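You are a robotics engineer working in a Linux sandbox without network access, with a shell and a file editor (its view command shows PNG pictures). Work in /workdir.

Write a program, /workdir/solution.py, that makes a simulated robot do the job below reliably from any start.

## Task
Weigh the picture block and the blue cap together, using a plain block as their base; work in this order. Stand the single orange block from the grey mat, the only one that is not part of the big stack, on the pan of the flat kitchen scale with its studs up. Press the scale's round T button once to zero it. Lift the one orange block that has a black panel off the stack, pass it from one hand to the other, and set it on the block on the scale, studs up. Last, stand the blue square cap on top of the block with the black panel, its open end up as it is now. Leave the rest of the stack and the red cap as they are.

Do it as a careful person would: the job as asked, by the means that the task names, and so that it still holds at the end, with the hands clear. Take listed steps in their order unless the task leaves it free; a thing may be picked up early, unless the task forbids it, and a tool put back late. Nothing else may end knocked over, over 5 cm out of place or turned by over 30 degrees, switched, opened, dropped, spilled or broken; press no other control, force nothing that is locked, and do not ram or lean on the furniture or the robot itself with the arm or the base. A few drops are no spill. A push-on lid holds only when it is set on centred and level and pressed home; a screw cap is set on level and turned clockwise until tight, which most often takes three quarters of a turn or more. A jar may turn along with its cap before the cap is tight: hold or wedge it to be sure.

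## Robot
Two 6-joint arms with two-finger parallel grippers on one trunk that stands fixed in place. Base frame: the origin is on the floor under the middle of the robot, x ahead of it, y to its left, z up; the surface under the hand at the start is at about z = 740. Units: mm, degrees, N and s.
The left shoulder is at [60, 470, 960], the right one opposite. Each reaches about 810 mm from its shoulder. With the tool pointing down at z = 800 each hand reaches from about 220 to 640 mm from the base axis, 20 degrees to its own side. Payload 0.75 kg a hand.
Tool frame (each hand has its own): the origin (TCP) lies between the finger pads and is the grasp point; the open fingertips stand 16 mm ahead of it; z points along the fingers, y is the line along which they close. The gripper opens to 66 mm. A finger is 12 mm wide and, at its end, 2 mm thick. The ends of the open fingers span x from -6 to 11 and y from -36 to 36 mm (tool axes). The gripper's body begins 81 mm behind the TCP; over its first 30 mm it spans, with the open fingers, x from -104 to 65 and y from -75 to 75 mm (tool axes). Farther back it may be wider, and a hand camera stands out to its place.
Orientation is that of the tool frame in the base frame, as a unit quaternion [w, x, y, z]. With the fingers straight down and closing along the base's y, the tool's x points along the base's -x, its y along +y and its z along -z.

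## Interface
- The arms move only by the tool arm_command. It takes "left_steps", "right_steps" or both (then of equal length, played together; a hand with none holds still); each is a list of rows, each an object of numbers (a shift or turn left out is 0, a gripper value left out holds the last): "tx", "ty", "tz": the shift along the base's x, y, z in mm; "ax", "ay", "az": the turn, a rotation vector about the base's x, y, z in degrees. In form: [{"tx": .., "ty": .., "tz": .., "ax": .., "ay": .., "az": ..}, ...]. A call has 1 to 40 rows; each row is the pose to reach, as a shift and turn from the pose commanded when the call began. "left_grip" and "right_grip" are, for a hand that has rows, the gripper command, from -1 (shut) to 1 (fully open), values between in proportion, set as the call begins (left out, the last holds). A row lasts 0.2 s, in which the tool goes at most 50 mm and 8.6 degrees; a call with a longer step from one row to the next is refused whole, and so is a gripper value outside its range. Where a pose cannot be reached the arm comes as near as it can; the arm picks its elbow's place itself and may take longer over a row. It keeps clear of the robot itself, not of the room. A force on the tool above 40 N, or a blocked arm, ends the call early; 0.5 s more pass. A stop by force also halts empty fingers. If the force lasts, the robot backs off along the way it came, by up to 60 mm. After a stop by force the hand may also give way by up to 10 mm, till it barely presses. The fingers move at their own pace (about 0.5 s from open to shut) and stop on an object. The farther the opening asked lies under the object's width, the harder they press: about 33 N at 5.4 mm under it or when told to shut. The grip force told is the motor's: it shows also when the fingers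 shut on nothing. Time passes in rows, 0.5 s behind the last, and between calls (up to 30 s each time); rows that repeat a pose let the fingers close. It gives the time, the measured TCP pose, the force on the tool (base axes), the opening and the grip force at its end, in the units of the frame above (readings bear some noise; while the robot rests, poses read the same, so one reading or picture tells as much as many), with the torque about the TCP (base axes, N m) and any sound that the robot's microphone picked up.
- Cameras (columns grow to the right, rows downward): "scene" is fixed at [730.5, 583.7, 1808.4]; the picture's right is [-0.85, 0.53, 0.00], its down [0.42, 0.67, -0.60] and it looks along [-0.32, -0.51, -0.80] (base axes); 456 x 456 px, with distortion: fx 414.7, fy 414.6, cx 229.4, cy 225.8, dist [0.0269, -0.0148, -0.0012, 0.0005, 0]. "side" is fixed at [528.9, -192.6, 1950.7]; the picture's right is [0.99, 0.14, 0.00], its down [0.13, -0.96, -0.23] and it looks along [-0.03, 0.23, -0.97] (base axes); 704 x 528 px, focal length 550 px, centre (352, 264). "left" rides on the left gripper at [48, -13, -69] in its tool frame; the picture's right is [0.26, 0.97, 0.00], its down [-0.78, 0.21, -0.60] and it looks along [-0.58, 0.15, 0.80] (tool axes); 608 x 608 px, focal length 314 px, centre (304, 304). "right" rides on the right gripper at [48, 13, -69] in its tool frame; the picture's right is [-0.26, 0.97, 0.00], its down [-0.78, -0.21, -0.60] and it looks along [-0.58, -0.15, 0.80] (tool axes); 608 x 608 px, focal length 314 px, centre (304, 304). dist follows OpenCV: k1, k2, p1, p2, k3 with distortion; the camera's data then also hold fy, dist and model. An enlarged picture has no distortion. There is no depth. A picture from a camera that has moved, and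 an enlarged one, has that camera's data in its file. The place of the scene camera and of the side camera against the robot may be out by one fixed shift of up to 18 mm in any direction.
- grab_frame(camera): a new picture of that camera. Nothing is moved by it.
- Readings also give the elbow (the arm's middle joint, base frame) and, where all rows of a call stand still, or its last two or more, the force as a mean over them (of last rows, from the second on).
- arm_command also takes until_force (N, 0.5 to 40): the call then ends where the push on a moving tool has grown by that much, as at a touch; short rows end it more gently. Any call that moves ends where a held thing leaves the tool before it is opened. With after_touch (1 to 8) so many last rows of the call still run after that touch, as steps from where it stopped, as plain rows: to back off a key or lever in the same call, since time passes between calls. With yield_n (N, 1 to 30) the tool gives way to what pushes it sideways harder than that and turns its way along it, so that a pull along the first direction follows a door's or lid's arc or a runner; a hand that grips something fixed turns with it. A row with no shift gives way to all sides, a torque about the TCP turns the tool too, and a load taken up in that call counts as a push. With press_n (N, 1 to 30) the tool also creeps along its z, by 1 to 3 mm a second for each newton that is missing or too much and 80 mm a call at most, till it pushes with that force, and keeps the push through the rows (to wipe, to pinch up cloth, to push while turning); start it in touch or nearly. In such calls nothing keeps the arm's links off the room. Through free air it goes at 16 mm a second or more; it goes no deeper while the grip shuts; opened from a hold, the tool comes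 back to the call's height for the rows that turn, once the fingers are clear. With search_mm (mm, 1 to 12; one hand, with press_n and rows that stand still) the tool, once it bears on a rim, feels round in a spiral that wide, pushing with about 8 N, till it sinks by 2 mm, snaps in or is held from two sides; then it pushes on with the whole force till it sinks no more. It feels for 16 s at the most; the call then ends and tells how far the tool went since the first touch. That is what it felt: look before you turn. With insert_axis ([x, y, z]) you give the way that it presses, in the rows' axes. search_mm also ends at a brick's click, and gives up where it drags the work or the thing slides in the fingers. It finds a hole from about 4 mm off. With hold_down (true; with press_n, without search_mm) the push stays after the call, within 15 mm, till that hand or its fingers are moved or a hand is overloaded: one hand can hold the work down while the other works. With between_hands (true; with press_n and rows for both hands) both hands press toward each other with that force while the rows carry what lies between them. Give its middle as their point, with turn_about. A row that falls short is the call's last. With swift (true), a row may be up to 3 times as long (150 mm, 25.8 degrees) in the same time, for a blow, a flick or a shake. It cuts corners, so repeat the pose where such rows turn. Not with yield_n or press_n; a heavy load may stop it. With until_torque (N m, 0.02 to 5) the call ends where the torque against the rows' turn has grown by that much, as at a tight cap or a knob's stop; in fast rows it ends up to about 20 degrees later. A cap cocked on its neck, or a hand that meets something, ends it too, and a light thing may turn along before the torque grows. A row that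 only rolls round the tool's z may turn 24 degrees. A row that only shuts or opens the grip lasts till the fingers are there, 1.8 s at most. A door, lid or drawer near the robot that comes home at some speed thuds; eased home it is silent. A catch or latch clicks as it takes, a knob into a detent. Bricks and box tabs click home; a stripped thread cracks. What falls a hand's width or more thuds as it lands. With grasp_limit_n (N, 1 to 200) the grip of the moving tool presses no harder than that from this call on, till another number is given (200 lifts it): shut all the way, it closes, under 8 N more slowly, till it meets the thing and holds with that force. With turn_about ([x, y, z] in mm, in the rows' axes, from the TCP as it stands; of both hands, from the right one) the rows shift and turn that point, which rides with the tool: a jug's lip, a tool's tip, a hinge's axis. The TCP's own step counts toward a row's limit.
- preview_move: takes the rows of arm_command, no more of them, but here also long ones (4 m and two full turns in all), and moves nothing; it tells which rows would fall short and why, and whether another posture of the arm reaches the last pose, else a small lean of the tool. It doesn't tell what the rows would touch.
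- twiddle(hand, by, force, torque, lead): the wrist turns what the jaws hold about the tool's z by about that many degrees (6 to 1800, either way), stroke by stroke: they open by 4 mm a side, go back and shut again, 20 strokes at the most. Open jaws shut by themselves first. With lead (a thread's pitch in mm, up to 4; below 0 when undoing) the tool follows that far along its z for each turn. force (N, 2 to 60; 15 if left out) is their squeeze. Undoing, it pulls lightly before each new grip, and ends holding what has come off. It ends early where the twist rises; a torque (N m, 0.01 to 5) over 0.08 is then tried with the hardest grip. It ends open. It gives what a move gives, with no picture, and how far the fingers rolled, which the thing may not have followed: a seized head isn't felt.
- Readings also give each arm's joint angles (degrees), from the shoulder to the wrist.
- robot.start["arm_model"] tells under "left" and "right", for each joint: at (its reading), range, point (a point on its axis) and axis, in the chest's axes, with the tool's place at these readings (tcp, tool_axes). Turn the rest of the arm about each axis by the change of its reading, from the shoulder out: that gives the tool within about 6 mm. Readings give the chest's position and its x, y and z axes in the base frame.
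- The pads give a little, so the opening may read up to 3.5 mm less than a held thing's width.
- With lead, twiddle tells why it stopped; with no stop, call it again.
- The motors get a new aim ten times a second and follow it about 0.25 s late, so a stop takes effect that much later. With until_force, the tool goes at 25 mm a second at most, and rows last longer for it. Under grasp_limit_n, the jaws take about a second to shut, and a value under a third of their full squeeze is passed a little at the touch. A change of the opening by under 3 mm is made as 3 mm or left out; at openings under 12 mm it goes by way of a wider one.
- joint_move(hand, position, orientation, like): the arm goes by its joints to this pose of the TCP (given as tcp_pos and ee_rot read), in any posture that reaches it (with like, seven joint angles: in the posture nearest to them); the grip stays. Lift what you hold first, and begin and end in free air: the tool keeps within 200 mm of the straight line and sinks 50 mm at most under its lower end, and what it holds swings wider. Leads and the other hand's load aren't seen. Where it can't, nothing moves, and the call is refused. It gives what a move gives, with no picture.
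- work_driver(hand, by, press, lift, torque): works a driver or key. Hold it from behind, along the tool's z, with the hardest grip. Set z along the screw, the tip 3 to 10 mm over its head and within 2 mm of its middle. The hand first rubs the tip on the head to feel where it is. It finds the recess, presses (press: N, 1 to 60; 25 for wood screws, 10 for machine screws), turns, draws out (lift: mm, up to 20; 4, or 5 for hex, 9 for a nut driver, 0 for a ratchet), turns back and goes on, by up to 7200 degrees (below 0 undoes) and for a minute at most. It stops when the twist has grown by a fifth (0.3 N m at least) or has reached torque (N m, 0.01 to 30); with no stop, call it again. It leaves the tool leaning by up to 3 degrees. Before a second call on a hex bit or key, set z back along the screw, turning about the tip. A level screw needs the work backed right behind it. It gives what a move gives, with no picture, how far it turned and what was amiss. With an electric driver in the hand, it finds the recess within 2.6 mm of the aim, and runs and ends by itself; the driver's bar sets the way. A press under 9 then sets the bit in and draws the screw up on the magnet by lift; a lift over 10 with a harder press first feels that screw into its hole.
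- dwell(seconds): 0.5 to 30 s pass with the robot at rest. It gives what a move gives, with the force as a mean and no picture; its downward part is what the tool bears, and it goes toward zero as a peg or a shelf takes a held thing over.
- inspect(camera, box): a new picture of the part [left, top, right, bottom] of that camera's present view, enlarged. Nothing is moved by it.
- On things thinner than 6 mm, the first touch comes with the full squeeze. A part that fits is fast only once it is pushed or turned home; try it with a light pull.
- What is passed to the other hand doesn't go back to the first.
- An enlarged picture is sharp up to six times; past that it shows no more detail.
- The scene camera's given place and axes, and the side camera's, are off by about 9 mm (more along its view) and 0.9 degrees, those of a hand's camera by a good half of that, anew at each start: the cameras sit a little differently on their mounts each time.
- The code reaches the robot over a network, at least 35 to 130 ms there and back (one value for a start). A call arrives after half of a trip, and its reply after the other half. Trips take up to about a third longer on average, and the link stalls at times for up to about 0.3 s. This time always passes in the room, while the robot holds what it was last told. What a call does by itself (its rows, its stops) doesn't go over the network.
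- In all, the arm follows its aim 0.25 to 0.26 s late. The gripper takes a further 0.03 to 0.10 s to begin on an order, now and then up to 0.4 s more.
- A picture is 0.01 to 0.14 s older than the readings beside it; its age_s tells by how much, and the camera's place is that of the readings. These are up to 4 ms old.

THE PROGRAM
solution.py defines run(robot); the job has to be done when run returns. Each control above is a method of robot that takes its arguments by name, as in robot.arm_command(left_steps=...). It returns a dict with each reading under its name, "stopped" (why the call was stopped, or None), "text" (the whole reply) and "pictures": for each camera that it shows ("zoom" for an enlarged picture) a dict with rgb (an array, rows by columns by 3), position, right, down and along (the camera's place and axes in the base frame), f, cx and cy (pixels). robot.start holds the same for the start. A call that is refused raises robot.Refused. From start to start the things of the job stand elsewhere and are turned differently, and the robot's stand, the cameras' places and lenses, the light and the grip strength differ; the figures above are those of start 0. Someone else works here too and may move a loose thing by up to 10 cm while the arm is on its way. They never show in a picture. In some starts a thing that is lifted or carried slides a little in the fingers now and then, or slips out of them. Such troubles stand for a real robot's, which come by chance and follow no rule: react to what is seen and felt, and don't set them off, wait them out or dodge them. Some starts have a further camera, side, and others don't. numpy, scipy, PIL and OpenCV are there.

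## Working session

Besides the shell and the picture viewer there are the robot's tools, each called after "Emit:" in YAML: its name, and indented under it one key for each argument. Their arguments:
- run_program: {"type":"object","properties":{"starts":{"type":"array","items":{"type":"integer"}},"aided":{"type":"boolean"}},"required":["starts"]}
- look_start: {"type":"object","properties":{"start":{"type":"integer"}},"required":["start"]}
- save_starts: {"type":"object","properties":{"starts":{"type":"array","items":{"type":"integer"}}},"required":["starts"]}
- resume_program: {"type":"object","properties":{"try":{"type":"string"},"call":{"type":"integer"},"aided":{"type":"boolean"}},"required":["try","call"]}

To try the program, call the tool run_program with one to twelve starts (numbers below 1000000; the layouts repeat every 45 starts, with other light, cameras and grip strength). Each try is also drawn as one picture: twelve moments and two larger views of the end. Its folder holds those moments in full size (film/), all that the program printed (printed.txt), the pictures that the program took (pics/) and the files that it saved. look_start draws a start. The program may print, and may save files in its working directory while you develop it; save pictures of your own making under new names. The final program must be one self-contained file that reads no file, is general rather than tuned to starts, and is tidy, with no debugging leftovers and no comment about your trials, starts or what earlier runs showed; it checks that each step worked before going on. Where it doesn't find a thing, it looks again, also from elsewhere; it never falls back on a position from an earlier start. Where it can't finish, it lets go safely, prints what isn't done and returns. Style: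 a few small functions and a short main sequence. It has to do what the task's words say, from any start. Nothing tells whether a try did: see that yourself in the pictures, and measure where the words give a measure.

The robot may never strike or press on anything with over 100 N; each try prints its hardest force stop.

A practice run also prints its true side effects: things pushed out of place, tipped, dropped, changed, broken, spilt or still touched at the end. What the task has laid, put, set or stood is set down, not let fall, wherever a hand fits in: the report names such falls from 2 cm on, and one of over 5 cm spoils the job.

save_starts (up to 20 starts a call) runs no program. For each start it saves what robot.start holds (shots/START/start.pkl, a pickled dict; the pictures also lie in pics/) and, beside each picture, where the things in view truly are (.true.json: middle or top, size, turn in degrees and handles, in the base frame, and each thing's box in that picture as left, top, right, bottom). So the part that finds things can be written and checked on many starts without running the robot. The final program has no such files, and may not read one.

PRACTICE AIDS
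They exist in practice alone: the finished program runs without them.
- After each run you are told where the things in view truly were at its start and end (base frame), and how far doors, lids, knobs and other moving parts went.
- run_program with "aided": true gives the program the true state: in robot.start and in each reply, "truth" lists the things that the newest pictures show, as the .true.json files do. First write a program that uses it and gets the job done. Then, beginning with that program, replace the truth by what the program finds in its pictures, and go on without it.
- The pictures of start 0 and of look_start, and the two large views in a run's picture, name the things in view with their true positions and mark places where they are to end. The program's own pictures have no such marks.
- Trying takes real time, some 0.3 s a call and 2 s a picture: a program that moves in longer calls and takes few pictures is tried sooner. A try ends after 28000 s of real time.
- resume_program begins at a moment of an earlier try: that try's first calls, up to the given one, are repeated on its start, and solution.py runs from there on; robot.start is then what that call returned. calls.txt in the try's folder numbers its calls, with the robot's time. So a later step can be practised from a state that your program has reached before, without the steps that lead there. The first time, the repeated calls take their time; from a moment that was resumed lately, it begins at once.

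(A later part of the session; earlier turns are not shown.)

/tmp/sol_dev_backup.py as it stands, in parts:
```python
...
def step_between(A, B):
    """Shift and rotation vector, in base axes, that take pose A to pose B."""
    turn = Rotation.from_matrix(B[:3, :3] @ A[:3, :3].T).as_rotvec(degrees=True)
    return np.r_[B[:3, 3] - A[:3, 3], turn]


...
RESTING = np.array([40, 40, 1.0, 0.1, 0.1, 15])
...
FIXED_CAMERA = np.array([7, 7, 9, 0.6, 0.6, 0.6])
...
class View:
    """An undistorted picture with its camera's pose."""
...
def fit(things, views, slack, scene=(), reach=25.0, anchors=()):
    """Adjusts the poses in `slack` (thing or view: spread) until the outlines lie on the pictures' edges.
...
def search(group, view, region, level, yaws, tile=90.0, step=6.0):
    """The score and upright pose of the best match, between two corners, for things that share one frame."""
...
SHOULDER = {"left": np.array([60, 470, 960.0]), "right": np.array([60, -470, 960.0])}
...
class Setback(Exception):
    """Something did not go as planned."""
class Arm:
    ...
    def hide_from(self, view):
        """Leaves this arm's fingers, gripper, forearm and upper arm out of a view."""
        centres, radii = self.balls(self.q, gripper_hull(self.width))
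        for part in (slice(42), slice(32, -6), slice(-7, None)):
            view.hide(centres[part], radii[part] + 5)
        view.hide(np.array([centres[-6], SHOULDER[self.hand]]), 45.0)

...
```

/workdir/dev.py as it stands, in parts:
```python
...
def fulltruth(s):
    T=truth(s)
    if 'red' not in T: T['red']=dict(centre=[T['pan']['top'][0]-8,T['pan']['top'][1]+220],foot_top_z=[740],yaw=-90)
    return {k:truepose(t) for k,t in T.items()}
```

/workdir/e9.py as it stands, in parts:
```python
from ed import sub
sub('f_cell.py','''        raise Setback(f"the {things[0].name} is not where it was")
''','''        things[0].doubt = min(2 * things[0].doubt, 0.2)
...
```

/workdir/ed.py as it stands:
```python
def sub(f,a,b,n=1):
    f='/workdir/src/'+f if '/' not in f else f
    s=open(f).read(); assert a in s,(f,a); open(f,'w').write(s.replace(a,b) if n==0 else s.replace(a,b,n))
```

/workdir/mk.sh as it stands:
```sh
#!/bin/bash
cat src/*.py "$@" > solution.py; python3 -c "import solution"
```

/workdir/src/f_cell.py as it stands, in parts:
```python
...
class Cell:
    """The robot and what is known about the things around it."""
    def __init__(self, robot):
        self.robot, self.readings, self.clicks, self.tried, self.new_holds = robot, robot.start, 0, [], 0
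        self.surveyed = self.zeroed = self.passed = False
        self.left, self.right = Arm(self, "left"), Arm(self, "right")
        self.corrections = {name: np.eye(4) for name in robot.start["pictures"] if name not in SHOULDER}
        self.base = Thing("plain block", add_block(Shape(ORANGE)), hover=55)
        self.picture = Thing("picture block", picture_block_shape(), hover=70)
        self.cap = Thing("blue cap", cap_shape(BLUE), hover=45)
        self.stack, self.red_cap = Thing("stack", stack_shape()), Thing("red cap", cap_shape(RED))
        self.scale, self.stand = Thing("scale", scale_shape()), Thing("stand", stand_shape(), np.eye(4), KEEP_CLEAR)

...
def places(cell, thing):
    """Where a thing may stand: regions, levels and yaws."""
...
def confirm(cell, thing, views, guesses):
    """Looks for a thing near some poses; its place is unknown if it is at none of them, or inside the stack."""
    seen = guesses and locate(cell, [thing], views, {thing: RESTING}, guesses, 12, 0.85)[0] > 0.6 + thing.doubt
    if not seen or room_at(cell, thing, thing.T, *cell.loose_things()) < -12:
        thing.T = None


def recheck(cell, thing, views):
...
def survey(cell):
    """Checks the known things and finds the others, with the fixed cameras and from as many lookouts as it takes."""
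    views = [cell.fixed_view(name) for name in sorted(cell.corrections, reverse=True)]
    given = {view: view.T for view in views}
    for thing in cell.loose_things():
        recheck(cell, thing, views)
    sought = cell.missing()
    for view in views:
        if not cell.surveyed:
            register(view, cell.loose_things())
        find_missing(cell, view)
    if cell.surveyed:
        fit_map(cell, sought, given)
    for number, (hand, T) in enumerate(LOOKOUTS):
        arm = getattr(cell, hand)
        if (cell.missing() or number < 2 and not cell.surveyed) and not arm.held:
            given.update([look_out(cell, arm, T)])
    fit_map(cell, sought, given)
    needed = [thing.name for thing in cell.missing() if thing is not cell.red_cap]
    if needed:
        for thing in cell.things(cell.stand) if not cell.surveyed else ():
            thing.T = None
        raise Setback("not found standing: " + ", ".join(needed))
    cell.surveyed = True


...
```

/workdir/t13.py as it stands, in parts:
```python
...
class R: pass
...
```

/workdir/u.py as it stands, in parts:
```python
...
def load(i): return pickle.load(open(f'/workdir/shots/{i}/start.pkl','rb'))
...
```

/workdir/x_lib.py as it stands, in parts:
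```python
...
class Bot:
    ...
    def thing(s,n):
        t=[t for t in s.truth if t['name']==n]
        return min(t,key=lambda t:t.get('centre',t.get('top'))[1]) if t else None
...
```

View /workdir/v/a.png

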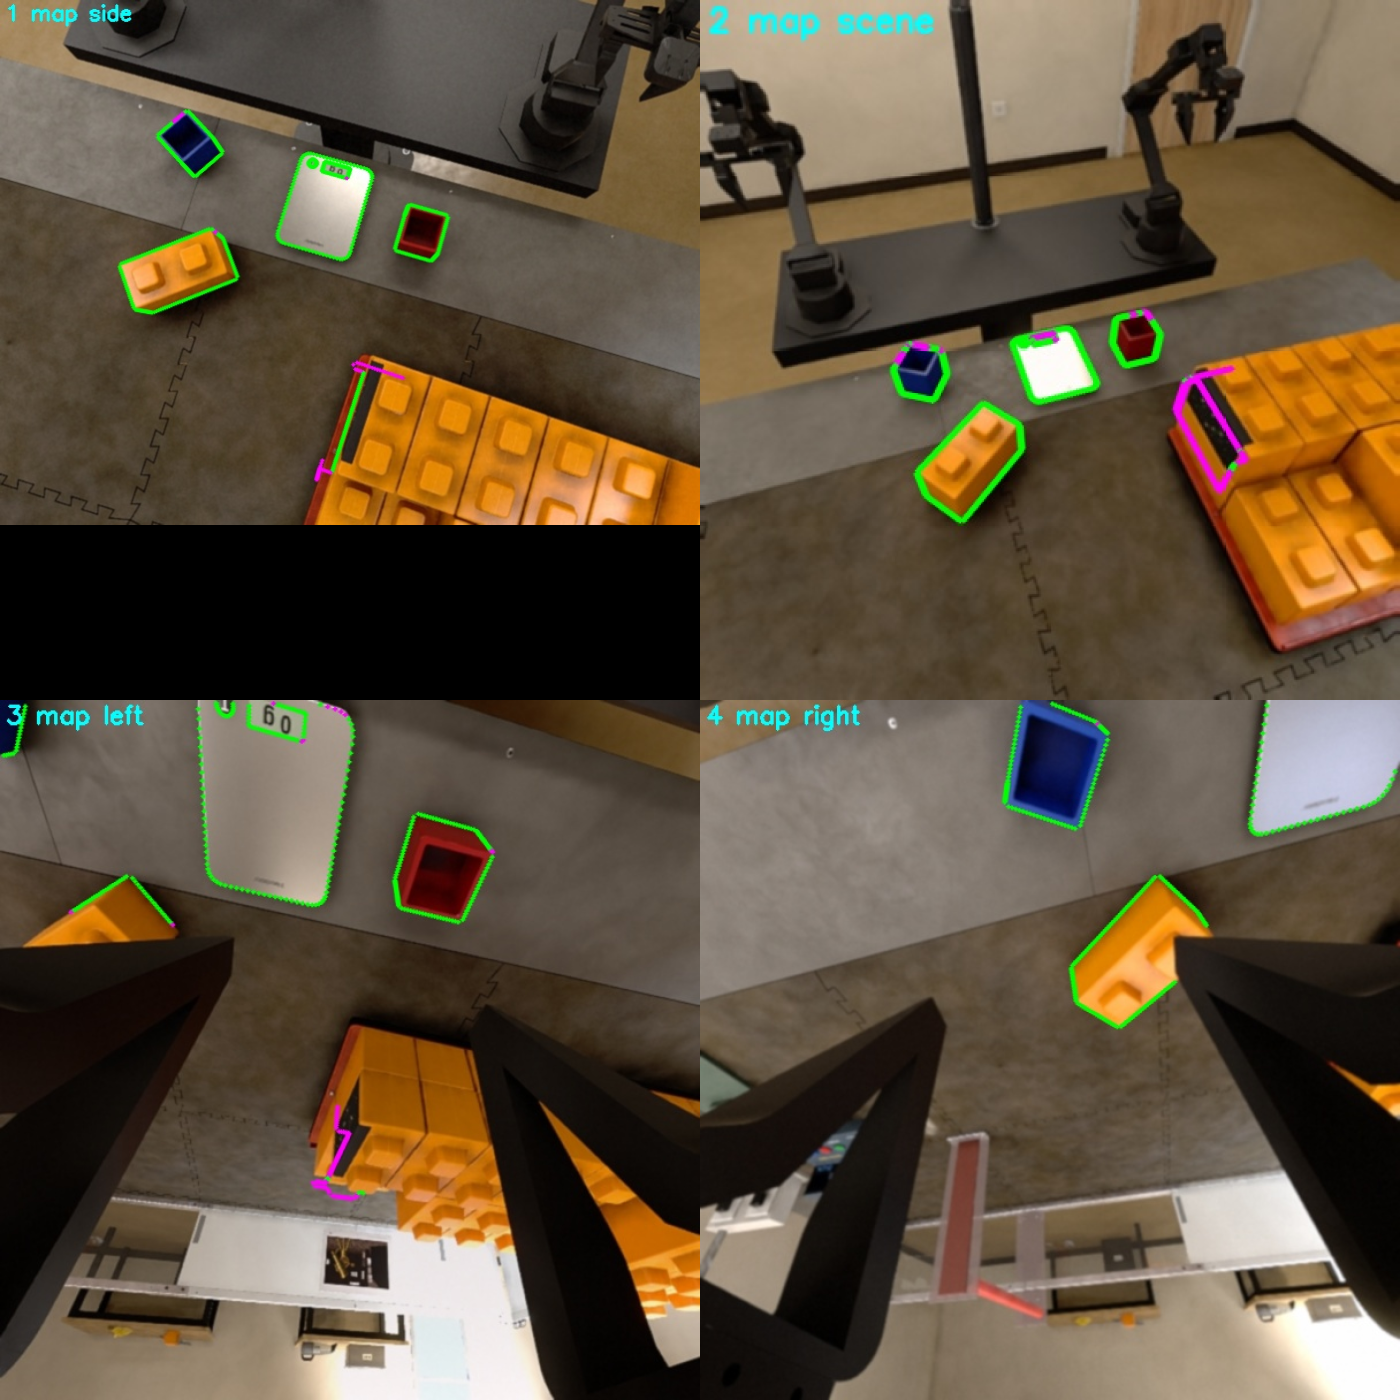

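Emit:
save_starts:
  starts: [45,46,48,50,52,55,57,60,61,63,65,68,70,73,75,78,80,82,83,84]

```text
shots/45: start.pkl, pics/000_scene.true.json, pics/000_right.true.json, pics/000_left.true.json, pics/000_side.true.json
shots/46: start.pkl, pics/000_scene.true.json, pics/000_right.true.json, pics/000_left.true.json, pics/000_side.true.json
shots/48: start.pkl, pics/000_scene.true.json, pics/000_right.true.json, pics/000_left.true.json, pics/000_side.true.json
shots/50: start.pkl, pics/000_scene.true.json, pics/000_right.true.json, pics/000_left.true.json, pics/000_side.true.json
shots/52: start.pkl, pics/000_scene.true.json, pics/000_right.true.json, pics/000_left.true.json, pics/000_side.true.json
shots/55: start.pkl, pics/000_scene.true.json, pics/000_right.true.json, pics/000_left.true.json, pics/000_side.true.json
shots/57: start.pkl, pics/000_scene.true.json, pics/000_right.true.json, pics/000_left.true.json, pics/000_side.true.json
shots/60: start.pkl, pics/000_scene.true.json, pics/000_right.true.json, pics/000_left.true.json, pics/000_side.true.json
shots/61: start.pkl, pics/000_scene.true.json, pics/000_right.true.json, pics/000_left.true.json, pics/000_side.true.json
shots/63: start.pkl, pics/000_scene.true.json, pics/000_right.true.json, pics/000_left.true.json, pics/000_side.true.json
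shots/65: start.pkl, pics/000_scene.true.json, pics/000_right.true.json, pics/000_left.true.json, pics/000_side.true.json
shots/68: start.pkl, pics/000_scene.true.json, pics/000_right.true.json, pics/000_left.true.json, pics/000_side.true.json
shots/70: start.pkl, pics/000_scene.true.json, pics/000_right.true.json, pics/000_left.true.json, pics/000_side.true.json
shots/73: start.pkl, pics/000_scene.true.json, pics/000_right.true.json, pics/000_left.true.json, pics/000_side.true.json
shots/75: start.pkl, pics/000_scene.true.json, pics/000_right.true.json, pics/000_left.true.json, pics/000_side.true.json
shots/78: start.pkl, pics/000_scene.true.json, pics/000_right.true.json, pics/000_left.true.json, pics/000_side.true.json
shots/80: start.pkl, pics/000_scene.true.json, pics/000_right.true.json, pics/000_left.true.json, pics/000_side.true.json
shots/82: start.pkl, pics/000_scene.true.json, pics/000_right.true.json, pics/000_left.true.json, pics/000_side.true.json
shots/83: start.pkl, pics/000_scene.true.json, pics/000_right.true.json, pics/000_left.true.json, pics/000_side.true.json
shots/84: start.pkl, pics/000_scene.true.json, pics/000_right.true.json, pics/000_left.true.json, pics/000_side.true.json
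```

```bash
cd /workdir && cat u.py | head -40; cat > t35.py <<'E'
from t13 import *
for s in map(int,sys.argv[1:]):
    r=R();r.start=load(s);cell=Cell(r);T=fulltruth(s)['star'];o='%3d'%s
    views={n:View(r.start['pictures'][n],n) for n in sorted(cell.corrections,reverse=True)}
    for n,v in views.items():
        cell.left.hide_from(v);cell.right.hide_from(v)
    for n,v in views.items():
        cell.stack.T=cell.picture.T=None
        (region,level,yaws),=places(cell,cell.picture)
        sc,P=search([cell.picture,cell.stack],v,region,level,yaws)
        o+=' | %s %.2f %s'%(n,sc,None if P is None else step_between(T,P)[[0,1,5]].astype(int))
        if P is not None:
            keep={w:w.T for w in views.values()}
            cell.picture.T=cell.stack.T=P
            for reach in (35,12):
                sh=fit([cell.picture],list(views.values()),{cell.picture:RESTING*(5,5,1,1,1,1)}|dict.fromkeys(views.values(),FIXED_CAMERA),[cell.stack],reach,keep)
                cell.stack.T=cell.picture.T
            o+=' -> %.2f %s'%(sh[0][0],step_between(T,cell.picture.T)[[0,1,5]].astype(int))
            for w in keep: w.T=keep[w]
    print(o,flush=True)
E
(OMP_NUM_THREADS=1 python3 t35.py $(seq 0 29) > /tmp/a1.txt 2>&1 &) ; OMP_NUM_THREADS=1 timeout 570 python3 t35.py $(seq 30 39) 45 46 48 50 52 55 57 60 61 63 65 68 70 73 75 78 80 82 83 84 > /tmp/a2.txt 2>&1; sleep 15; cat /tmp/a1.txt /tmp/a2.txt
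```

```text
import pickle,json,glob,numpy as np,cv2
def load(i): return pickle.load(open(f'/workdir/shots/{i}/start.pkl','rb'))
def truth(i):
    out=[]
    for f in glob.glob(f'/workdir/shots/{i}/pics/*.true.json'):
        for t in json.load(open(f))['things']:
            t=dict(t); t.pop('box',None)
            if t not in out: out.append(t)
    T={}
    pan=[t for t in out if t['name']=='scale pan'][0]; T['pan']=pan
    for t in out:
        if t['name']=='block' and t['centre'][2]<850: T['block']=t
        if t['name']=='star block': T['star']=t
        if t['name']=='cap marker':
            red=abs(t['centre'][1]-pan['top'][1]-220)<3
            T['red' if red else 'blue']=t
    return T
def loadpic(f):
    p=json.load(open(f.replace('.png','.json')))
    p={k:(np.array(v) if isinstance(v,list) else v) for k,v in p.items()}
    p['rgb']=cv2.imread(f)[:,:,::-1].copy()
    return p
def ray(p,u,v):
    x,y=(u-p['cx'])/p['f'],(v-p['cy'])/p.get('fy',p['f'])
    if 'dist' in p: x,y=cv2.undistortPoints(np.array([[[x,y]]],float),np.eye(3),np.array(p['dist']))[0,0]
    d=p['along']+x*p['right']+y*p['down']; return d/np.linalg.norm(d)
def tri(obs):
    A=np.zeros((3,3));b=np.zeros(3)
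    for p,u,v in obs:
        d=ray(p,u,v);M=np.eye(3)-np.outer(d,d);A+=M;b+=M@p['position']
    return np.linalg.solve(A,b)
def onz(p,u,v,z):
    d=ray(p,u,v);return p['position']+d*(z-p['position'][2])/d[2]
  0 | side 0.65 [  6 -17   0] -> 0.77 [11 -9  1] | scene 0.79 [12 25  0] -> 0.97 [12  3  0]
  1 | side 0.80 [2 5 3] -> 0.79 [15 27  0] | scene 0.86 [32 29  0] -> 0.79 [15 27  0]
  2 | side 0.81 [2 5 0] -> 0.86 [-7  4  0] | scene 0.78 [  2 -13   0] -> 0.86 [-7  4  0]
  3 | side 0.90 [-10 -11   0] -> 0.78 [-8 -5  0] | scene 0.61 [8 1 3] -> 0.90 [-8 -5  0]
  4 | side 0.79 [ 8 -3  0] -> 0.96 [14 -8  0] | scene 0.88 [20 -9  3] -> 0.96 [13 -8  0]
  5 | side 0.80 [ -6 -11   0] -> 0.91 [ -4 -10   0] | scene 0.90 [ 12 -23   0] -> 0.91 [ -4 -10   0]
  6 | side 0.58 [8 1 3] -> 0.95 [14  4  0] | scene 0.96 [20  1  0] -> 0.95 [14  4  0]
  7 | side 0.81 [ 0 17  3] -> 0.98 [ 3 12  0] | scene 0.87 [-12  11   3] -> 0.98 [ 3 13  0]
  8 | side 0.87 [  0 -17   0] -> 0.92 [8 0 0] | scene 0.98 [6 7 3] -> 0.92 [8 0 0]
  9 | side 0.73 [-16  -3   3] -> 0.89 [-11   3   1] | scene 0.83 [-4 -3  0] -> 0.89 [-11   3   1]
 10 | side 0.75 [ 2 -9  3] -> 0.97 [14 -2  1] | scene 0.87 [26 21  0] -> 0.97 [14 -2  1]
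 11 | side 0.86 [-4 -1  0] -> 0.97 [  0 -12   0] | scene 0.80 [ -4 -25   3] -> 0.98 [  0 -12   0]
 12 | side 0.82 [ -6 -13   0] -> 0.76 [ -4 -19   0] | scene 0.71 [  0 -19   0] -> 0.76 [ -4 -19   0]
 13 | side 0.72 [  0 -17   0] -> 0.91 [ 12 -16   0] | scene 0.69 [12 -5  0] -> 0.90 [ 12 -16   0]
 14 | side 0.63 [ 8 -5  3] -> 0.98 [2 3 0] | scene 0.90 [-4 31  0] -> 0.98 [2 3 0]
 15 | side 0.69 [-24 -25   0] -> 0.81 [-20 -17   0] | scene 0.79 [-24  -7   0] -> 0.81 [-20 -17   0]
 16 | side 0.88 [14  7  0] -> 0.83 [-5  0  0] | scene 0.80 [-16  13   0] -> 0.83 [-5  0  0]
 17 | side 0.91 [-10 -15   0] -> 0.98 [-6 -9  0] | scene 0.95 [-10 -15   0] -> 0.98 [-6 -9  0]
 18 | side 0.79 [6 5 0] -> 0.81 [ 13 -18   0] | scene 0.86 [  0 -37   0] -> 0.98 [  5 -20   0]
 19 | side 0.75 [18  7  0] -> 0.95 [ 8 -6  0] | scene 0.96 [-6 -5  0] -> 0.95 [ 8 -6  0]
 20 | side 0.79 [-18  13   0] -> 0.97 [-10   7   0] | scene 0.90 [-12 -17   0] -> 0.97 [-10   7   0]
 21 | side 0.90 [2 9 0] -> 0.97 [13 16  0] | scene 0.81 [20 57  3] -> 0.74 [14 33  1]
 22 | side 0.81 [-16  -5   0] -> 0.97 [-8 -9  0] | scene 0.83 [ -4 -17   3] -> 0.97 [-8 -9  0]
 23 | side 0.83 [-28  -3   0] -> 0.92 [-18 -23   0] | scene 0.87 [-22 -33   0] -> 0.75 [-17 -35   0]
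 24 | side 0.60 [ 6 13  3] -> 0.74 [7 4 0] | scene 0.79 [ 30 -23   0] -> 0.58 [  7 -26   0]
 25 | side 0.97 [0 7 0] -> 0.97 [11  8  0] | scene 0.79 [18  7  3] -> 0.97 [11  8  0]
 26 | side 0.92 [-12   7   0] -> 0.99 [ 2 14  0] | scene 0.86 [12 19  3] -> 0.99 [ 2 14  0]
 27 | side 0.62 [  6 -11   3] -> 0.83 [ -4 -15   0] | scene 0.86 [-12 -17   0] -> 0.83 [ -4 -15   0]
 28 | side 0.71 [ 0 -5  0] -> 0.81 [ -5 -18   0] | scene 0.79 [-18 -17   0] -> 0.81 [ -5 -18   0]
 29 | side 0.73 [ 0 -1  0] -> 0.94 [0 0 0] | scene 0.90 [-6 -1  0] -> 0.94 [0 0 0]
 30 | side 0.57 [-10   7   0] -> 0.85 [-14  -2   0] | scene 0.84 [-28 -11   0] -> 0.85 [-14  -2   0]
 31 | side 0.83 [-4 25  0] -> 0.97 [ 5 21  0] | scene 0.78 [26 37  0] -> 0.97 [ 5 21  0]
 32 | side 0.73 [-22  15   0] -> 0.87 [-13  18   0] | scene 0.94 [-10   9   0] -> 0.87 [-13  18   0]
 33 | side 0.71 [-12 -43   0] -> 0.77 [-15 -14   0] | scene 0.90 [-18  -7   0] -> 0.88 [-15   0   0]
 34 | side 0.85 [12 11  0] -> 0.89 [6 6 1] | scene 0.68 [6 5 3] -> 0.89 [7 6 1]
 35 | side 0.82 [-10   3   0] -> 0.93 [0 6 0] | scene 0.87 [2 9 0] -> 0.93 [0 6 0]
 36 | side 0.83 [-16 -11   0] -> 0.98 [-12 -19   0] | scene 0.73 [-16 -29   0] -> 0.98 [-12 -19   0]
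 37 | side 0.87 [ -8 -13   0] -> 0.97 [ 0 -5  0] | scene 0.88 [ -2 -25   0] -> 0.97 [ 0 -5  0]
 38 | side 0.83 [-4 -9  0] -> 0.83 [-10  -5   0] | scene 0.82 [-16  15   0] -> 0.83 [-10  -5   0]
 39 | side 0.83 [-6 11  0] -> 0.99 [-2 20  0] | scene 0.93 [-12  35   3] -> 0.99 [-2 20  0]
 45 | side 0.76 [-18  13   3] -> 0.99 [-5 -4  0] | scene 0.92 [ -6 -11   0] -> 0.99 [-5 -4  0]
 46 | side 0.88 [ 2 -1  0] -> 0.79 [ -7 -10   0] | scene 0.85 [ -4 -25   0] -> 0.79 [ -7 -10   0]
 48 | side 0.71 [8 7 0] -> 0.95 [17 11  0] | scene 0.90 [26 19  0] -> 0.95 [17 11  0]
 50 | side 0.93 [-18   7   0] -> 0.97 [-12  17   0] | scene 0.99 [-12  25   0] -> 0.97 [-12  17   0]
 52 | side 0.77 [ 6 29  0] -> 0.96 [ 7 15  0] | scene 0.89 [ 6 11  3] -> 0.96 [ 7 15  0]
 55 | side 0.80 [-4 -3  0] -> 0.95 [12 -8  0] | scene 0.79 [14 -3  3] -> 0.95 [12 -8  0]
 57 | side 0.73 [ 0 -7  0] -> 0.88 [  2 -10   0] | scene 0.86 [ 12 -31   0] -> 0.88 [  2 -10   0]
 60 | side 0.81 [-6 -1  3] -> 0.97 [-10   2   0] | scene 0.93 [-12 -13   0] -> 0.97 [-10   2   0]
 61 | side 0.80 [-10  -5   0] -> 0.97 [-19  -6   0] | scene 0.95 [-34 -11   0] -> 0.97 [-19  -6   0]
 63 | side 0.71 [-6  5  3] -> 0.81 [-3 13  0] | scene 0.79 [-6 35  0] -> 0.81 [-3 13  0]
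 65 | side 0.80 [-12   1   0] -> 0.79 [-9 -3  0] | scene 0.77 [-12  -5   0] -> 0.79 [-9 -3  0]
 68 | side 0.85 [14  9  0] -> 1.00 [21 11  0] | scene 0.84 [26 21  0] -> 1.00 [20 12  0]
 70 | side 0.85 [-6  1  0] -> 0.99 [-10   6   0] | scene 0.88 [-24  19   0] -> 0.99 [-10   6   0]
 73 | side 0.74 [  6 -11   0] -> 0.90 [  6 -18   0] | scene 0.94 [ 18 -23   0] -> 0.90 [  7 -18   0]
 75 | side 0.65 [-4  7  0] -> 0.94 [15 11  0] | scene 0.91 [26 19  0] -> 0.94 [15 11  0]
 78 | side 0.76 [-18  11   3] -> 0.96 [-15   2   1] | scene 0.92 [-12  -7   0] -> 0.96 [-15   2   1]
 80 | side 0.74 [14 21  0] -> 0.97 [ 3 20  0] | scene 0.84 [14  3  0] -> 0.97 [ 3 20  0]
 82 | side 0.79 [-32  11   0] -> 0.82 [-13  21   0] | scene 0.79 [-2 23  0] -> 0.82 [-13  21   0]
 83 | side 0.79 [-4 21  3] -> 0.99 [ 1 20  0] | scene 0.91 [ 2 21  0] -> 0.98 [ 1 20  0]
 84 | side 0.79 [-24   5   0] -> 0.97 [-19   0   0] | scene 0.85 [-18  23   0] -> 0.97 [-19   0   0]
```

```bash
cd /workdir && python3 - <<'E'
from ed import sub
sub('f_cell.py','''for name in robot.start["pictures"] if name not in SHOULDER}''','''for name in ("side", "scene") if name in robot.start["pictures"]}''')
sub('f_cell.py','''for name in sorted(cell.corrections, reverse=True)]''','''for name in cell.corrections]''')
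sub('f_cell.py','''            thing.T = None
        raise Setback("not found standing: "''','''            thing.T = None
        cell.corrections = dict(reversed(cell.corrections.items()))
        raise Setback("not found standing: "''')
E
./mk.sh x_dev.py
```

```text
(no output)
```

Emit:
run_program:
  starts: [127,72,21,22,117,115,111,112]
  aided: true

```text
start 127: the program ran to its end; ended at 374 s after 360 calls; force stops 1, the hardest at 40 N; side effects: none; picture: runs/065_start127/film.png
truly, at the start (base frame, mm): block middle [666.0, -138.0, 803.0], turned -155.0 degrees; scale pan top [360.0, 200.0, 758.0], turned -90.0 degrees; scale tare button middle [256.0, 145.0, 759.0], slid to -0.0 (shut 0.0, open 2.0); star block middle [794.0, 433.0, 962.0], turned -93.0 degrees; cap marker middle [399.0, 11.0, 787.0], turned -124.0 degrees
truly, at the end (base frame, mm): block middle [359.0, 200.0, 821.0], turned -140.0 degrees; scale tare button middle [256.0, 145.0, 759.0], slid to -0.0 (shut 0.0, open 2.0); star block middle [360.0, 198.0, 923.0], turned -140.0 degrees; cap marker middle [359.0, 196.0, 1034.0], turned -111.0 degrees
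truly, parts that move: scale tare button slides from 0 (shut) to 2 (open) mm: -0 at the start, -0 to 2 on the way, -0 at the end
Setback: the right arm was stopped: stopped in row 1 (right hand): the force on the tool passed its limit at 40 N (the readings are from after the stop); the commanded pose is now the measured one

start 72: the program ran to its end; ended at 305 s after 261 calls; force stops 0; side effects: none; picture: runs/065_start72/film.png
truly, at the start (base frame, mm): block middle [736.0, -246.0, 803.0], turned 177.0 degrees; scale pan top [398.0, 50.0, 758.0], turned -90.0 degrees; scale tare button middle [294.0, -5.0, 759.0], slid to -0.0 (shut 0.0, open 2.0); star block middle [744.0, 233.0, 962.0], turned -93.0 degrees; cap marker middle [259.0, -182.0, 787.0], turned 92.0 degrees; cap marker middle [390.0, 270.0, 787.0], turned -90.0 degrees
truly, at the end (base frame, mm): block middle [402.0, 49.0, 821.0], turned -160.0 degrees; scale tare button middle [294.0, -5.0, 759.0], slid to -0.0 (shut 0.0, open 2.0); star block middle [404.0, 47.0, 923.0], turned -162.0 degrees; cap marker middle [403.0, 52.0, 1034.0], turned 154.0 degrees
truly, parts that move: scale tare button slides from 0 (shut) to 2 (open) mm: -0 at the start, -0 to 2 on the way, -0 at the end

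start 21: the program ran to its end; ended at 262 s after 251 calls; force stops 0; side effects: none; picture: runs/065_start21/film.png
truly, at the start (base frame, mm): block middle [680.0, -289.0, 803.0], turned 105.0 degrees; scale pan top [348.0, 97.0, 758.0], turned -90.0 degrees; scale tare button middle [244.0, 42.0, 759.0], slid to -0.0 (shut 0.0, open 2.0); star block middle [694.0, 183.0, 962.0], turned -93.0 degrees; cap marker middle [292.0, -230.0, 787.0], turned -63.0 degrees; cap marker middle [340.0, 317.0, 787.0], turned -90.0 degrees
truly, at the end (base frame, mm): block middle [358.0, 72.0, 821.0], turned -161.0 degrees; scale tare button middle [244.0, 42.0, 759.0], slid to -0.0 (shut 0.0, open 2.0); star block middle [357.0, 71.0, 923.0], turned -161.0 degrees; cap marker middle [358.0, 66.0, 1034.0], turned -102.0 degrees
truly, parts that move: scale tare button slides from 0 (shut) to 2 (open) mm: -0 at the start, -0 to 2 on the way, -0 at the end

start 22: the program ran to its end; ended at 315 s after 273 calls; force stops 0; side effects: none; picture: runs/065_start22/film.png
truly, at the start (base frame, mm): block middle [590.0, -271.0, 803.0], turned -139.0 degrees; scale pan top [348.0, 102.0, 758.0], turned -90.0 degrees; scale tare button middle [244.0, 47.0, 759.0], slid to -0.0 (shut 0.0, open 2.0); star block middle [694.0, 233.0, 962.0], turned -93.0 degrees; cap marker middle [324.0, -207.0, 787.0], turned -9.0 degrees; cap marker middle [340.0, 322.0, 787.0], turned -90.0 degrees
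truly, at the end (base frame, mm): block middle [347.0, 87.0, 821.0], turned -150.0 degrees; scale tare button middle [244.0, 47.0, 759.0], slid to -0.0 (shut 0.0, open 2.0); star block middle [349.0, 85.0, 923.0], turned -150.0 degrees; cap marker middle [347.0, 83.0, 1034.0], turned -45.0 degrees
truly, parts that move: scale tare button slides from 0 (shut) to 2 (open) mm: -0 at the start, -0 to 2 on the way, -0 at the end
Setback: the blue cap is not where it was

start 117: the program ran to its end; ended at 317 s after 269 calls; force stops 0; side effects: none; picture: runs/065_start117/film.png
truly, at the start (base frame, mm): block middle [736.0, -246.0, 803.0], turned 177.0 degrees; scale pan top [398.0, 50.0, 758.0], turned -90.0 degrees; scale tare button middle [294.0, -5.0, 759.0], slid to -0.0 (shut 0.0, open 2.0); star block middle [744.0, 233.0, 962.0], turned -93.0 degrees; cap marker middle [259.0, -182.0, 787.0], turned 92.0 degrees; cap marker middle [390.0, 270.0, 787.0], turned -90.0 degrees
truly, at the end (base frame, mm): block middle [402.0, 49.0, 821.0], turned -160.0 degrees; scale tare button middle [294.0, -5.0, 759.0], slid to -0.0 (shut 0.0, open 2.0); star block middle [405.0, 47.0, 923.0], turned -161.0 degrees; cap marker middle [403.0, 49.0, 1034.0], turned 140.0 degrees
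truly, parts that move: scale tare button slides from 0 (shut) to 2 (open) mm: -0 at the start, -0 to 2 on the way, -0 at the end

start 115: the program ran to its end; ended at 543 s after 590 calls; force stops 0; side effects: none; picture: runs/065_start115/film.png
truly, at the start (base frame, mm): block middle [619.0, -177.0, 803.0], turned -137.0 degrees; scale pan top [398.0, 267.0, 758.0], turned -90.0 degrees; scale tare button middle [294.0, 212.0, 759.0], slid to -0.0 (shut 0.0, open 2.0); star block middle [744.0, 383.0, 962.0], turned -93.0 degrees; cap marker middle [257.0, 87.0, 787.0], turned -178.0 degrees
truly, at the end (base frame, mm): block middle [409.0, 254.0, 821.0], turned 160.0 degrees; scale tare button middle [294.0, 212.0, 759.0], slid to -0.0 (shut 0.0, open 2.0); star block middle [410.0, 254.0, 923.0], turned 160.0 degrees; cap marker middle [411.0, 255.0, 1034.0], turned -168.0 degrees
truly, parts that move: scale tare button slides from 0 (shut) to 2 (open) mm: -0 at the start, -0 to 2 on the way, -0 at the end
Setback: the plain block slipped out of the left hand
Setback: the picture block does not stand where it should
Setback: the picture block slipped out of the right hand

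start 111: the program ran to its end; ended at 305 s after 253 calls; force stops 0; side effects: none; picture: runs/065_start111/film.png
truly, at the start (base frame, mm): block middle [680.0, -289.0, 803.0], turned 105.0 degrees; scale pan top [348.0, 97.0, 758.0], turned -90.0 degrees; scale tare button middle [244.0, 42.0, 759.0], slid to -0.0 (shut 0.0, open 2.0); star block middle [694.0, 183.0, 962.0], turned -93.0 degrees; cap marker middle [292.0, -230.0, 787.0], turned -63.0 degrees; cap marker middle [340.0, 317.0, 787.0], turned -90.0 degrees
truly, at the end (base frame, mm): block middle [359.0, 71.0, 821.0], turned -160.0 degrees; scale tare button middle [244.0, 42.0, 759.0], slid to -0.0 (shut 0.0, open 2.0); star block middle [360.0, 74.0, 923.0], turned -160.0 degrees; cap marker middle [362.0, 73.0, 1034.0], turned -100.0 degrees
truly, parts that move: scale tare button slides from 0 (shut) to 2 (open) mm: -0 at the start, -0 to 2 on the way, -0 at the end

start 112: the program ran to its end; ended at 281 s after 276 calls; force stops 0; side effects: none; picture: runs/065_start112/film.png
truly, at the start (base frame, mm): block middle [590.0, -271.0, 803.0], turned -139.0 degrees; scale pan top [348.0, 102.0, 758.0], turned -90.0 degrees; scale tare button middle [244.0, 47.0, 759.0], slid to -0.0 (shut 0.0, open 2.0); star block middle [694.0, 233.0, 962.0], turned -93.0 degrees; cap marker middle [324.0, -207.0, 787.0], turned -10.0 degrees; cap marker middle [340.0, 322.0, 787.0], turned -90.0 degrees
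truly, at the end (base frame, mm): block middle [348.0, 76.0, 821.0], turned -159.0 degrees; scale tare button middle [244.0, 47.0, 759.0], slid to -0.0 (shut 0.0, open 2.0); star block middle [347.0, 74.0, 923.0], turned -159.0 degrees; cap marker middle [345.0, 73.0, 1034.0], turned 7.0 degrees
truly, parts that move: scale tare button slides from 0 (shut) to 2 (open) mm: -0 at the start, -0 to 2 on the way, -0 at the end
```

```bash
cd /workdir && grep -hE "STEP|plan |delivery|SETBACK|BLOCKED|lost|carry" runs/065_start115/log.txt | cut -c1-190; echo; grep -hE "STEP|plan |delivery|SETBACK|BLOCKED" runs/065_start127/log.txt | cut -c1-150; grep -B3 -A2 " 1 [01]$" runs/065_start127/force.txt; grep -h delivery runs/065*/log.txt | awk '{print $3}' | tr '\n' ' '
```

```text
 20.8 STEP standing the plain block on the scale
 20.8 plan plain block 5.90 right [ 26.9  21.   81.   10.7  49.6 158.6] [431.2 -40.  740. ] True
 52.9 carry [ 29.6  33.8  73.8  12.4  39.8 159.2] [ 45.4  22.7  92.5  33.3  44.7 115.6] 38.83 z [55 55 55 55 55 55]
 53.8 carry [ 29.6  33.7  73.7  12.4  39.9 159.3] [ 45.4  23.2  91.2  32.3  46.1 116.5] 39.33 z [56 56 56 56 55 54]
 74.6 plan plain block 2.08 left [-47.9  24.6  74.3 -22.7  60.   49.8] [410.4 245.6 759. ] False
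 92.3 delivery 0.91
 92.3 carry [-52.1  37.   67.3 -19.6  55.9  49.5] [-45.2   2.7 117.   18.   37.  -33.6] 35.17 z [54 56 61 66 70 74]
 94.1 carry [-50.9  28.3  80.9 -16.1  47.6  39.3] [-48.2   2.7 115.3  25.6  42.1 -40. ] 37.40 z [49 51 59 66 74]
 95.4 lost plain block [426.9   5.9 794.7] 0.00 52.60 stopped in row 1 (left hand): the held thing left the tool; the commanded pose is now the measured one
 95.4 SETBACK the plain block slipped out of the left hand ((block (406.00 12.00 803.00) -74.00 0) (star block (744.00 383.00 962.00) -93.00 0) (cap marker (243.00 92.00 787.00) -179.00 0) (
 99.7 STEP standing the plain block on the scale
 99.7 plan plain block 2.71 left [ -55.3   25.5   67.3   -4.9   73.  -160.5] [410.4 245.6 759. ] False
126.0 delivery 1.60
126.0 carry [ -56.5   34.3   69.3   -3.1   64.3 -158.9] [-24.7  24.8  81.4  -2.3  86.   -1.6] 63.69 z [54 56 59 63 66 70 74]
128.3 carry [ -55.6   33.4   70.4   -4.3   63.8 -154.9] [-24.7  24.3  82.2  -2.1  85.   -1.9] 63.55 z [58 59 62 66 69 71 74]
159.8 STEP zeroing the scale
159.8 plan 5.26 [ -69.8    8.3  114.8   27.6   64.2 -113.4]
187.9 STEP passing the picture block on to the plain block
187.9 plan picture block 13.72 left [-12.1   5.8  90.2  15.6  30.3 161.1] [ 470. -110.  805.] False
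207.8 carry [-10.8  23.8  69.2  13.5  34.2 167.7] [-46.5  38.7  75.9 121.7 -25.6  76.3] 0.58 z [225 228  78 113 125 106  65]
212.0 carry [-29.9  37.4  75.   67.2  20.4 108.3] [-45.9  38.2  79.4 104.3 -24.2  92.5] 0.44 z [100 103 108 105  95  78  65]
219.8 plan picture block 6.72 right [ 3.1 36.8 75.1 66.9 93.6 64.7] [411.1 245.5 860.7] False
241.5 delivery inf
241.5 carry [14.7 39.8 85.2 76.9 76.9 53.6] [ 24.6  20.2 120.8 131.8  40.9  26.2] 40.89 z [62 65 66 67 68 69]
241.5 carry [14.7 39.8 85.2 76.9 76.9 53.6] [ 24.6  19.9 120.6 131.1  39.7  26.9] 39.73 z [63 63 65 66 68 69]
262.6 plan picture block 8.94 right [ 10.6  11.7 135.6 114.3  52.   31.4] [411.1 245.5 860.7] False
281.7 delivery 44.60
281.7 carry [ 24.6  20.5 121.3 127.7  38.5  30.2] [ 18.5  17.8 125.4 123.8  42.5  30.4] 38.46 z [63 63 63 66 69 69]
281.7 carry [ 24.6  20.5 121.3 127.7  38.5  30.2] [ 18.1  17.7 124.9 122.5  42.6  32.5] 38.46 z [60 60 60 65 70 70]
299.5 plan picture block 8.93 right [  2.7  10.9 136.8 107.1  56.1  32.6] [411.1 245.5 860.7] False
321.2 delivery 30.78
321.2 carry [ 18.2  18.4 124.3 121.3  42.2  32.5] [ 11.4  16.5 127.3 116.3  46.7  32.7] 42.17 z [64 64 64 67 70 70]
321.2 carry [ 18.2  18.4 124.3 121.3  42.2  32.5] [ 11.   16.8 127.5 117.1  48.1  32.4] 42.17 z [60 60 60 65 69 70]
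337.4 plan picture block 8.92 right [ -5.7  10.8 137.   99.2  60.5  33.8] [411.1 245.5 860.7] False
359.2 delivery 31.76
359.2 carry [ 11.9  16.9 127.3 116.   46.3  32.4] [  4.3  15.7 128.7 109.5  50.3  34. ] 46.26 z [65 65 65 67 69 69]
359.2 carry [ 11.9  16.9 127.3 116.   46.3  32.4] [  3.9  16.4 128.5 110.2  52.   34.1] 46.26 z [62 62 62 66 69 70]
378.7 SETBACK the picture block does not stand where it should ((block (408.00 254.00 821.00) 160.00 0) (star block (504.00 -229.00 803.00) 150.00 0) (cap marker (243.00 92.00 787.00) -179.0
378.7 STEP passing the picture block on to the plain block
378.7 plan picture block 8.91 right [-13.7  11.4 135.9  92.6  64.3  34.8] [411.1 245.5 860.7] False
396.0 lost picture block [ 505.5 -240.7  779.9] 0.00 52.40 stopped in row 6 (right hand): the held thing left the tool; the commanded pose is now the measured one
396.0 SETBACK the picture block slipped out of the right hand ((block (408.00 254.00 821.00) 160.00 0) (star block (498.00 -233.00 803.00) 150.00 0) (cap marker (243.00 92.00 787.00) -179.00
404.0 STEP passing the picture block on to the plain block
404.0 plan picture block 10.29 right [ -14.4    9.8  136.2   91.1   64.8 -143.6] [411.1 245.5 860.7] False
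432.1 delivery 10.36
432.1 carry [   2.8   16.3  128.   106.5   53.1 -144.9] [ 61.7  45.   48.5  17.5  17.7 -20.5] 10.28 z [ 64 140 190 190 190 190 190]
438.2 carry [  41.    11.1  105.1   99.8   19.6 -111. ] [ 61.5  45.7  47.1  20.9  17.3 -22. ] 10.78 z [178 190 190 190 190 190 190]
474.4 STEP standing the blue cap on top
474.4 plan blue cap 3.21 left [-74.    4.5 105.8  15.8  66.6  98.9] [412.3 246.7 988.8] False
497.8 delivery 2.71
497.8 carry [-69.8  13.5 112.   20.4  53.2 100.5] [-33.7  -1.1  81.2  12.8  89.2 141.4] 53.17 z [ 44  99 182 266 293 293 293]
497.8 carry [-69.8  13.5 112.   20.4  53.2 100.5] [-33.1  -1.3  81.7  12.3  89.  140.8] 53.17 z [ 45 100 183 266 293 293 293]

 19.7 STEP standing the plain block on the scale
 19.7 plan plain block 8.61 right [  35.2   25.9   83.4  -15.9   27.  -158.6] [ 410.9 -320.   740. ] True
 76.7 SETBACK the right arm was stopped: stopped in row 1 (right hand): the force on the tool passed its limit at 40 N (the readings are from after th
 76.7 STEP standing the plain block on the scale
 76.7 delivery inf
102.3 plan plain block 7.81 right [15.8  2.7 97.8  0.  79.5 15.9] [ 410.9 -360.   740. ] True
175.6 plan plain block 4.42 right [ 62.9  15.7 114.8 -47.   91.6 -40. ] [365.6 190.6 759.4] False
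193.6 delivery 3.11
222.2 STEP zeroing the scale
222.2 plan 2.42 [-69.1  20.1  93.5  12.   76.3 107.4]
246.4 STEP passing the picture block on to the plain block
246.4 plan picture block 13.03 left [-4.1 16.1 74.6  2.  34.4 -2.3] [540. -30. 805.] False
274.3 plan picture block 3.69 right [ 54.4  12.1 104.  -72.4  35.2 -87.1] [365.3 191.1 861. ] False
297.6 delivery 4.01
323.7 STEP standing the blue cap on top
323.7 plan blue cap 5.80 left [-68.3  18.9 101.5  51.5  30.2 107.3] [365.3 190.  987.9] False
341.0 delivery 2.60
73.5 right 48.1 13.6 0.0 111.4 -52.4 60.8 -74.1 11.3 10.5 -6.4 0 1
75.0 right 48.6 24.7 0.0 107.3 -52.8 63.2 -74.7 -12.6 -11.4 17.0 0 1
75.8 right 48.4 25.3 0.0 106.3 -53.0 63.4 -75.0 -18.5 -14.1 30.4 0 1
76.7 right 48.4 25.4 0.0 106.3 -53.0 63.3 -74.5 1.8 0.1 0.0 1 1
83.9 right 46.7 2.4 0.0 129.7 -64.7 36.2 -84.4 10.2 12.6 -5.6 0 1
85.0 right 46.3 7.4 0.0 131.3 -73.8 34.1 -73.6 0.3 3.1 4.4 0 1
0.85 1.18 7.14 0.93 1.53 3.54 0.91 1.60 inf 44.60 30.78 31.76 10.36 2.71 0.87 1.39 4.66 inf 3.11 4.01 2.60 0.83 1.19 4.98 1.05 1.50 7.58 0.95 1.38 4.66 
```

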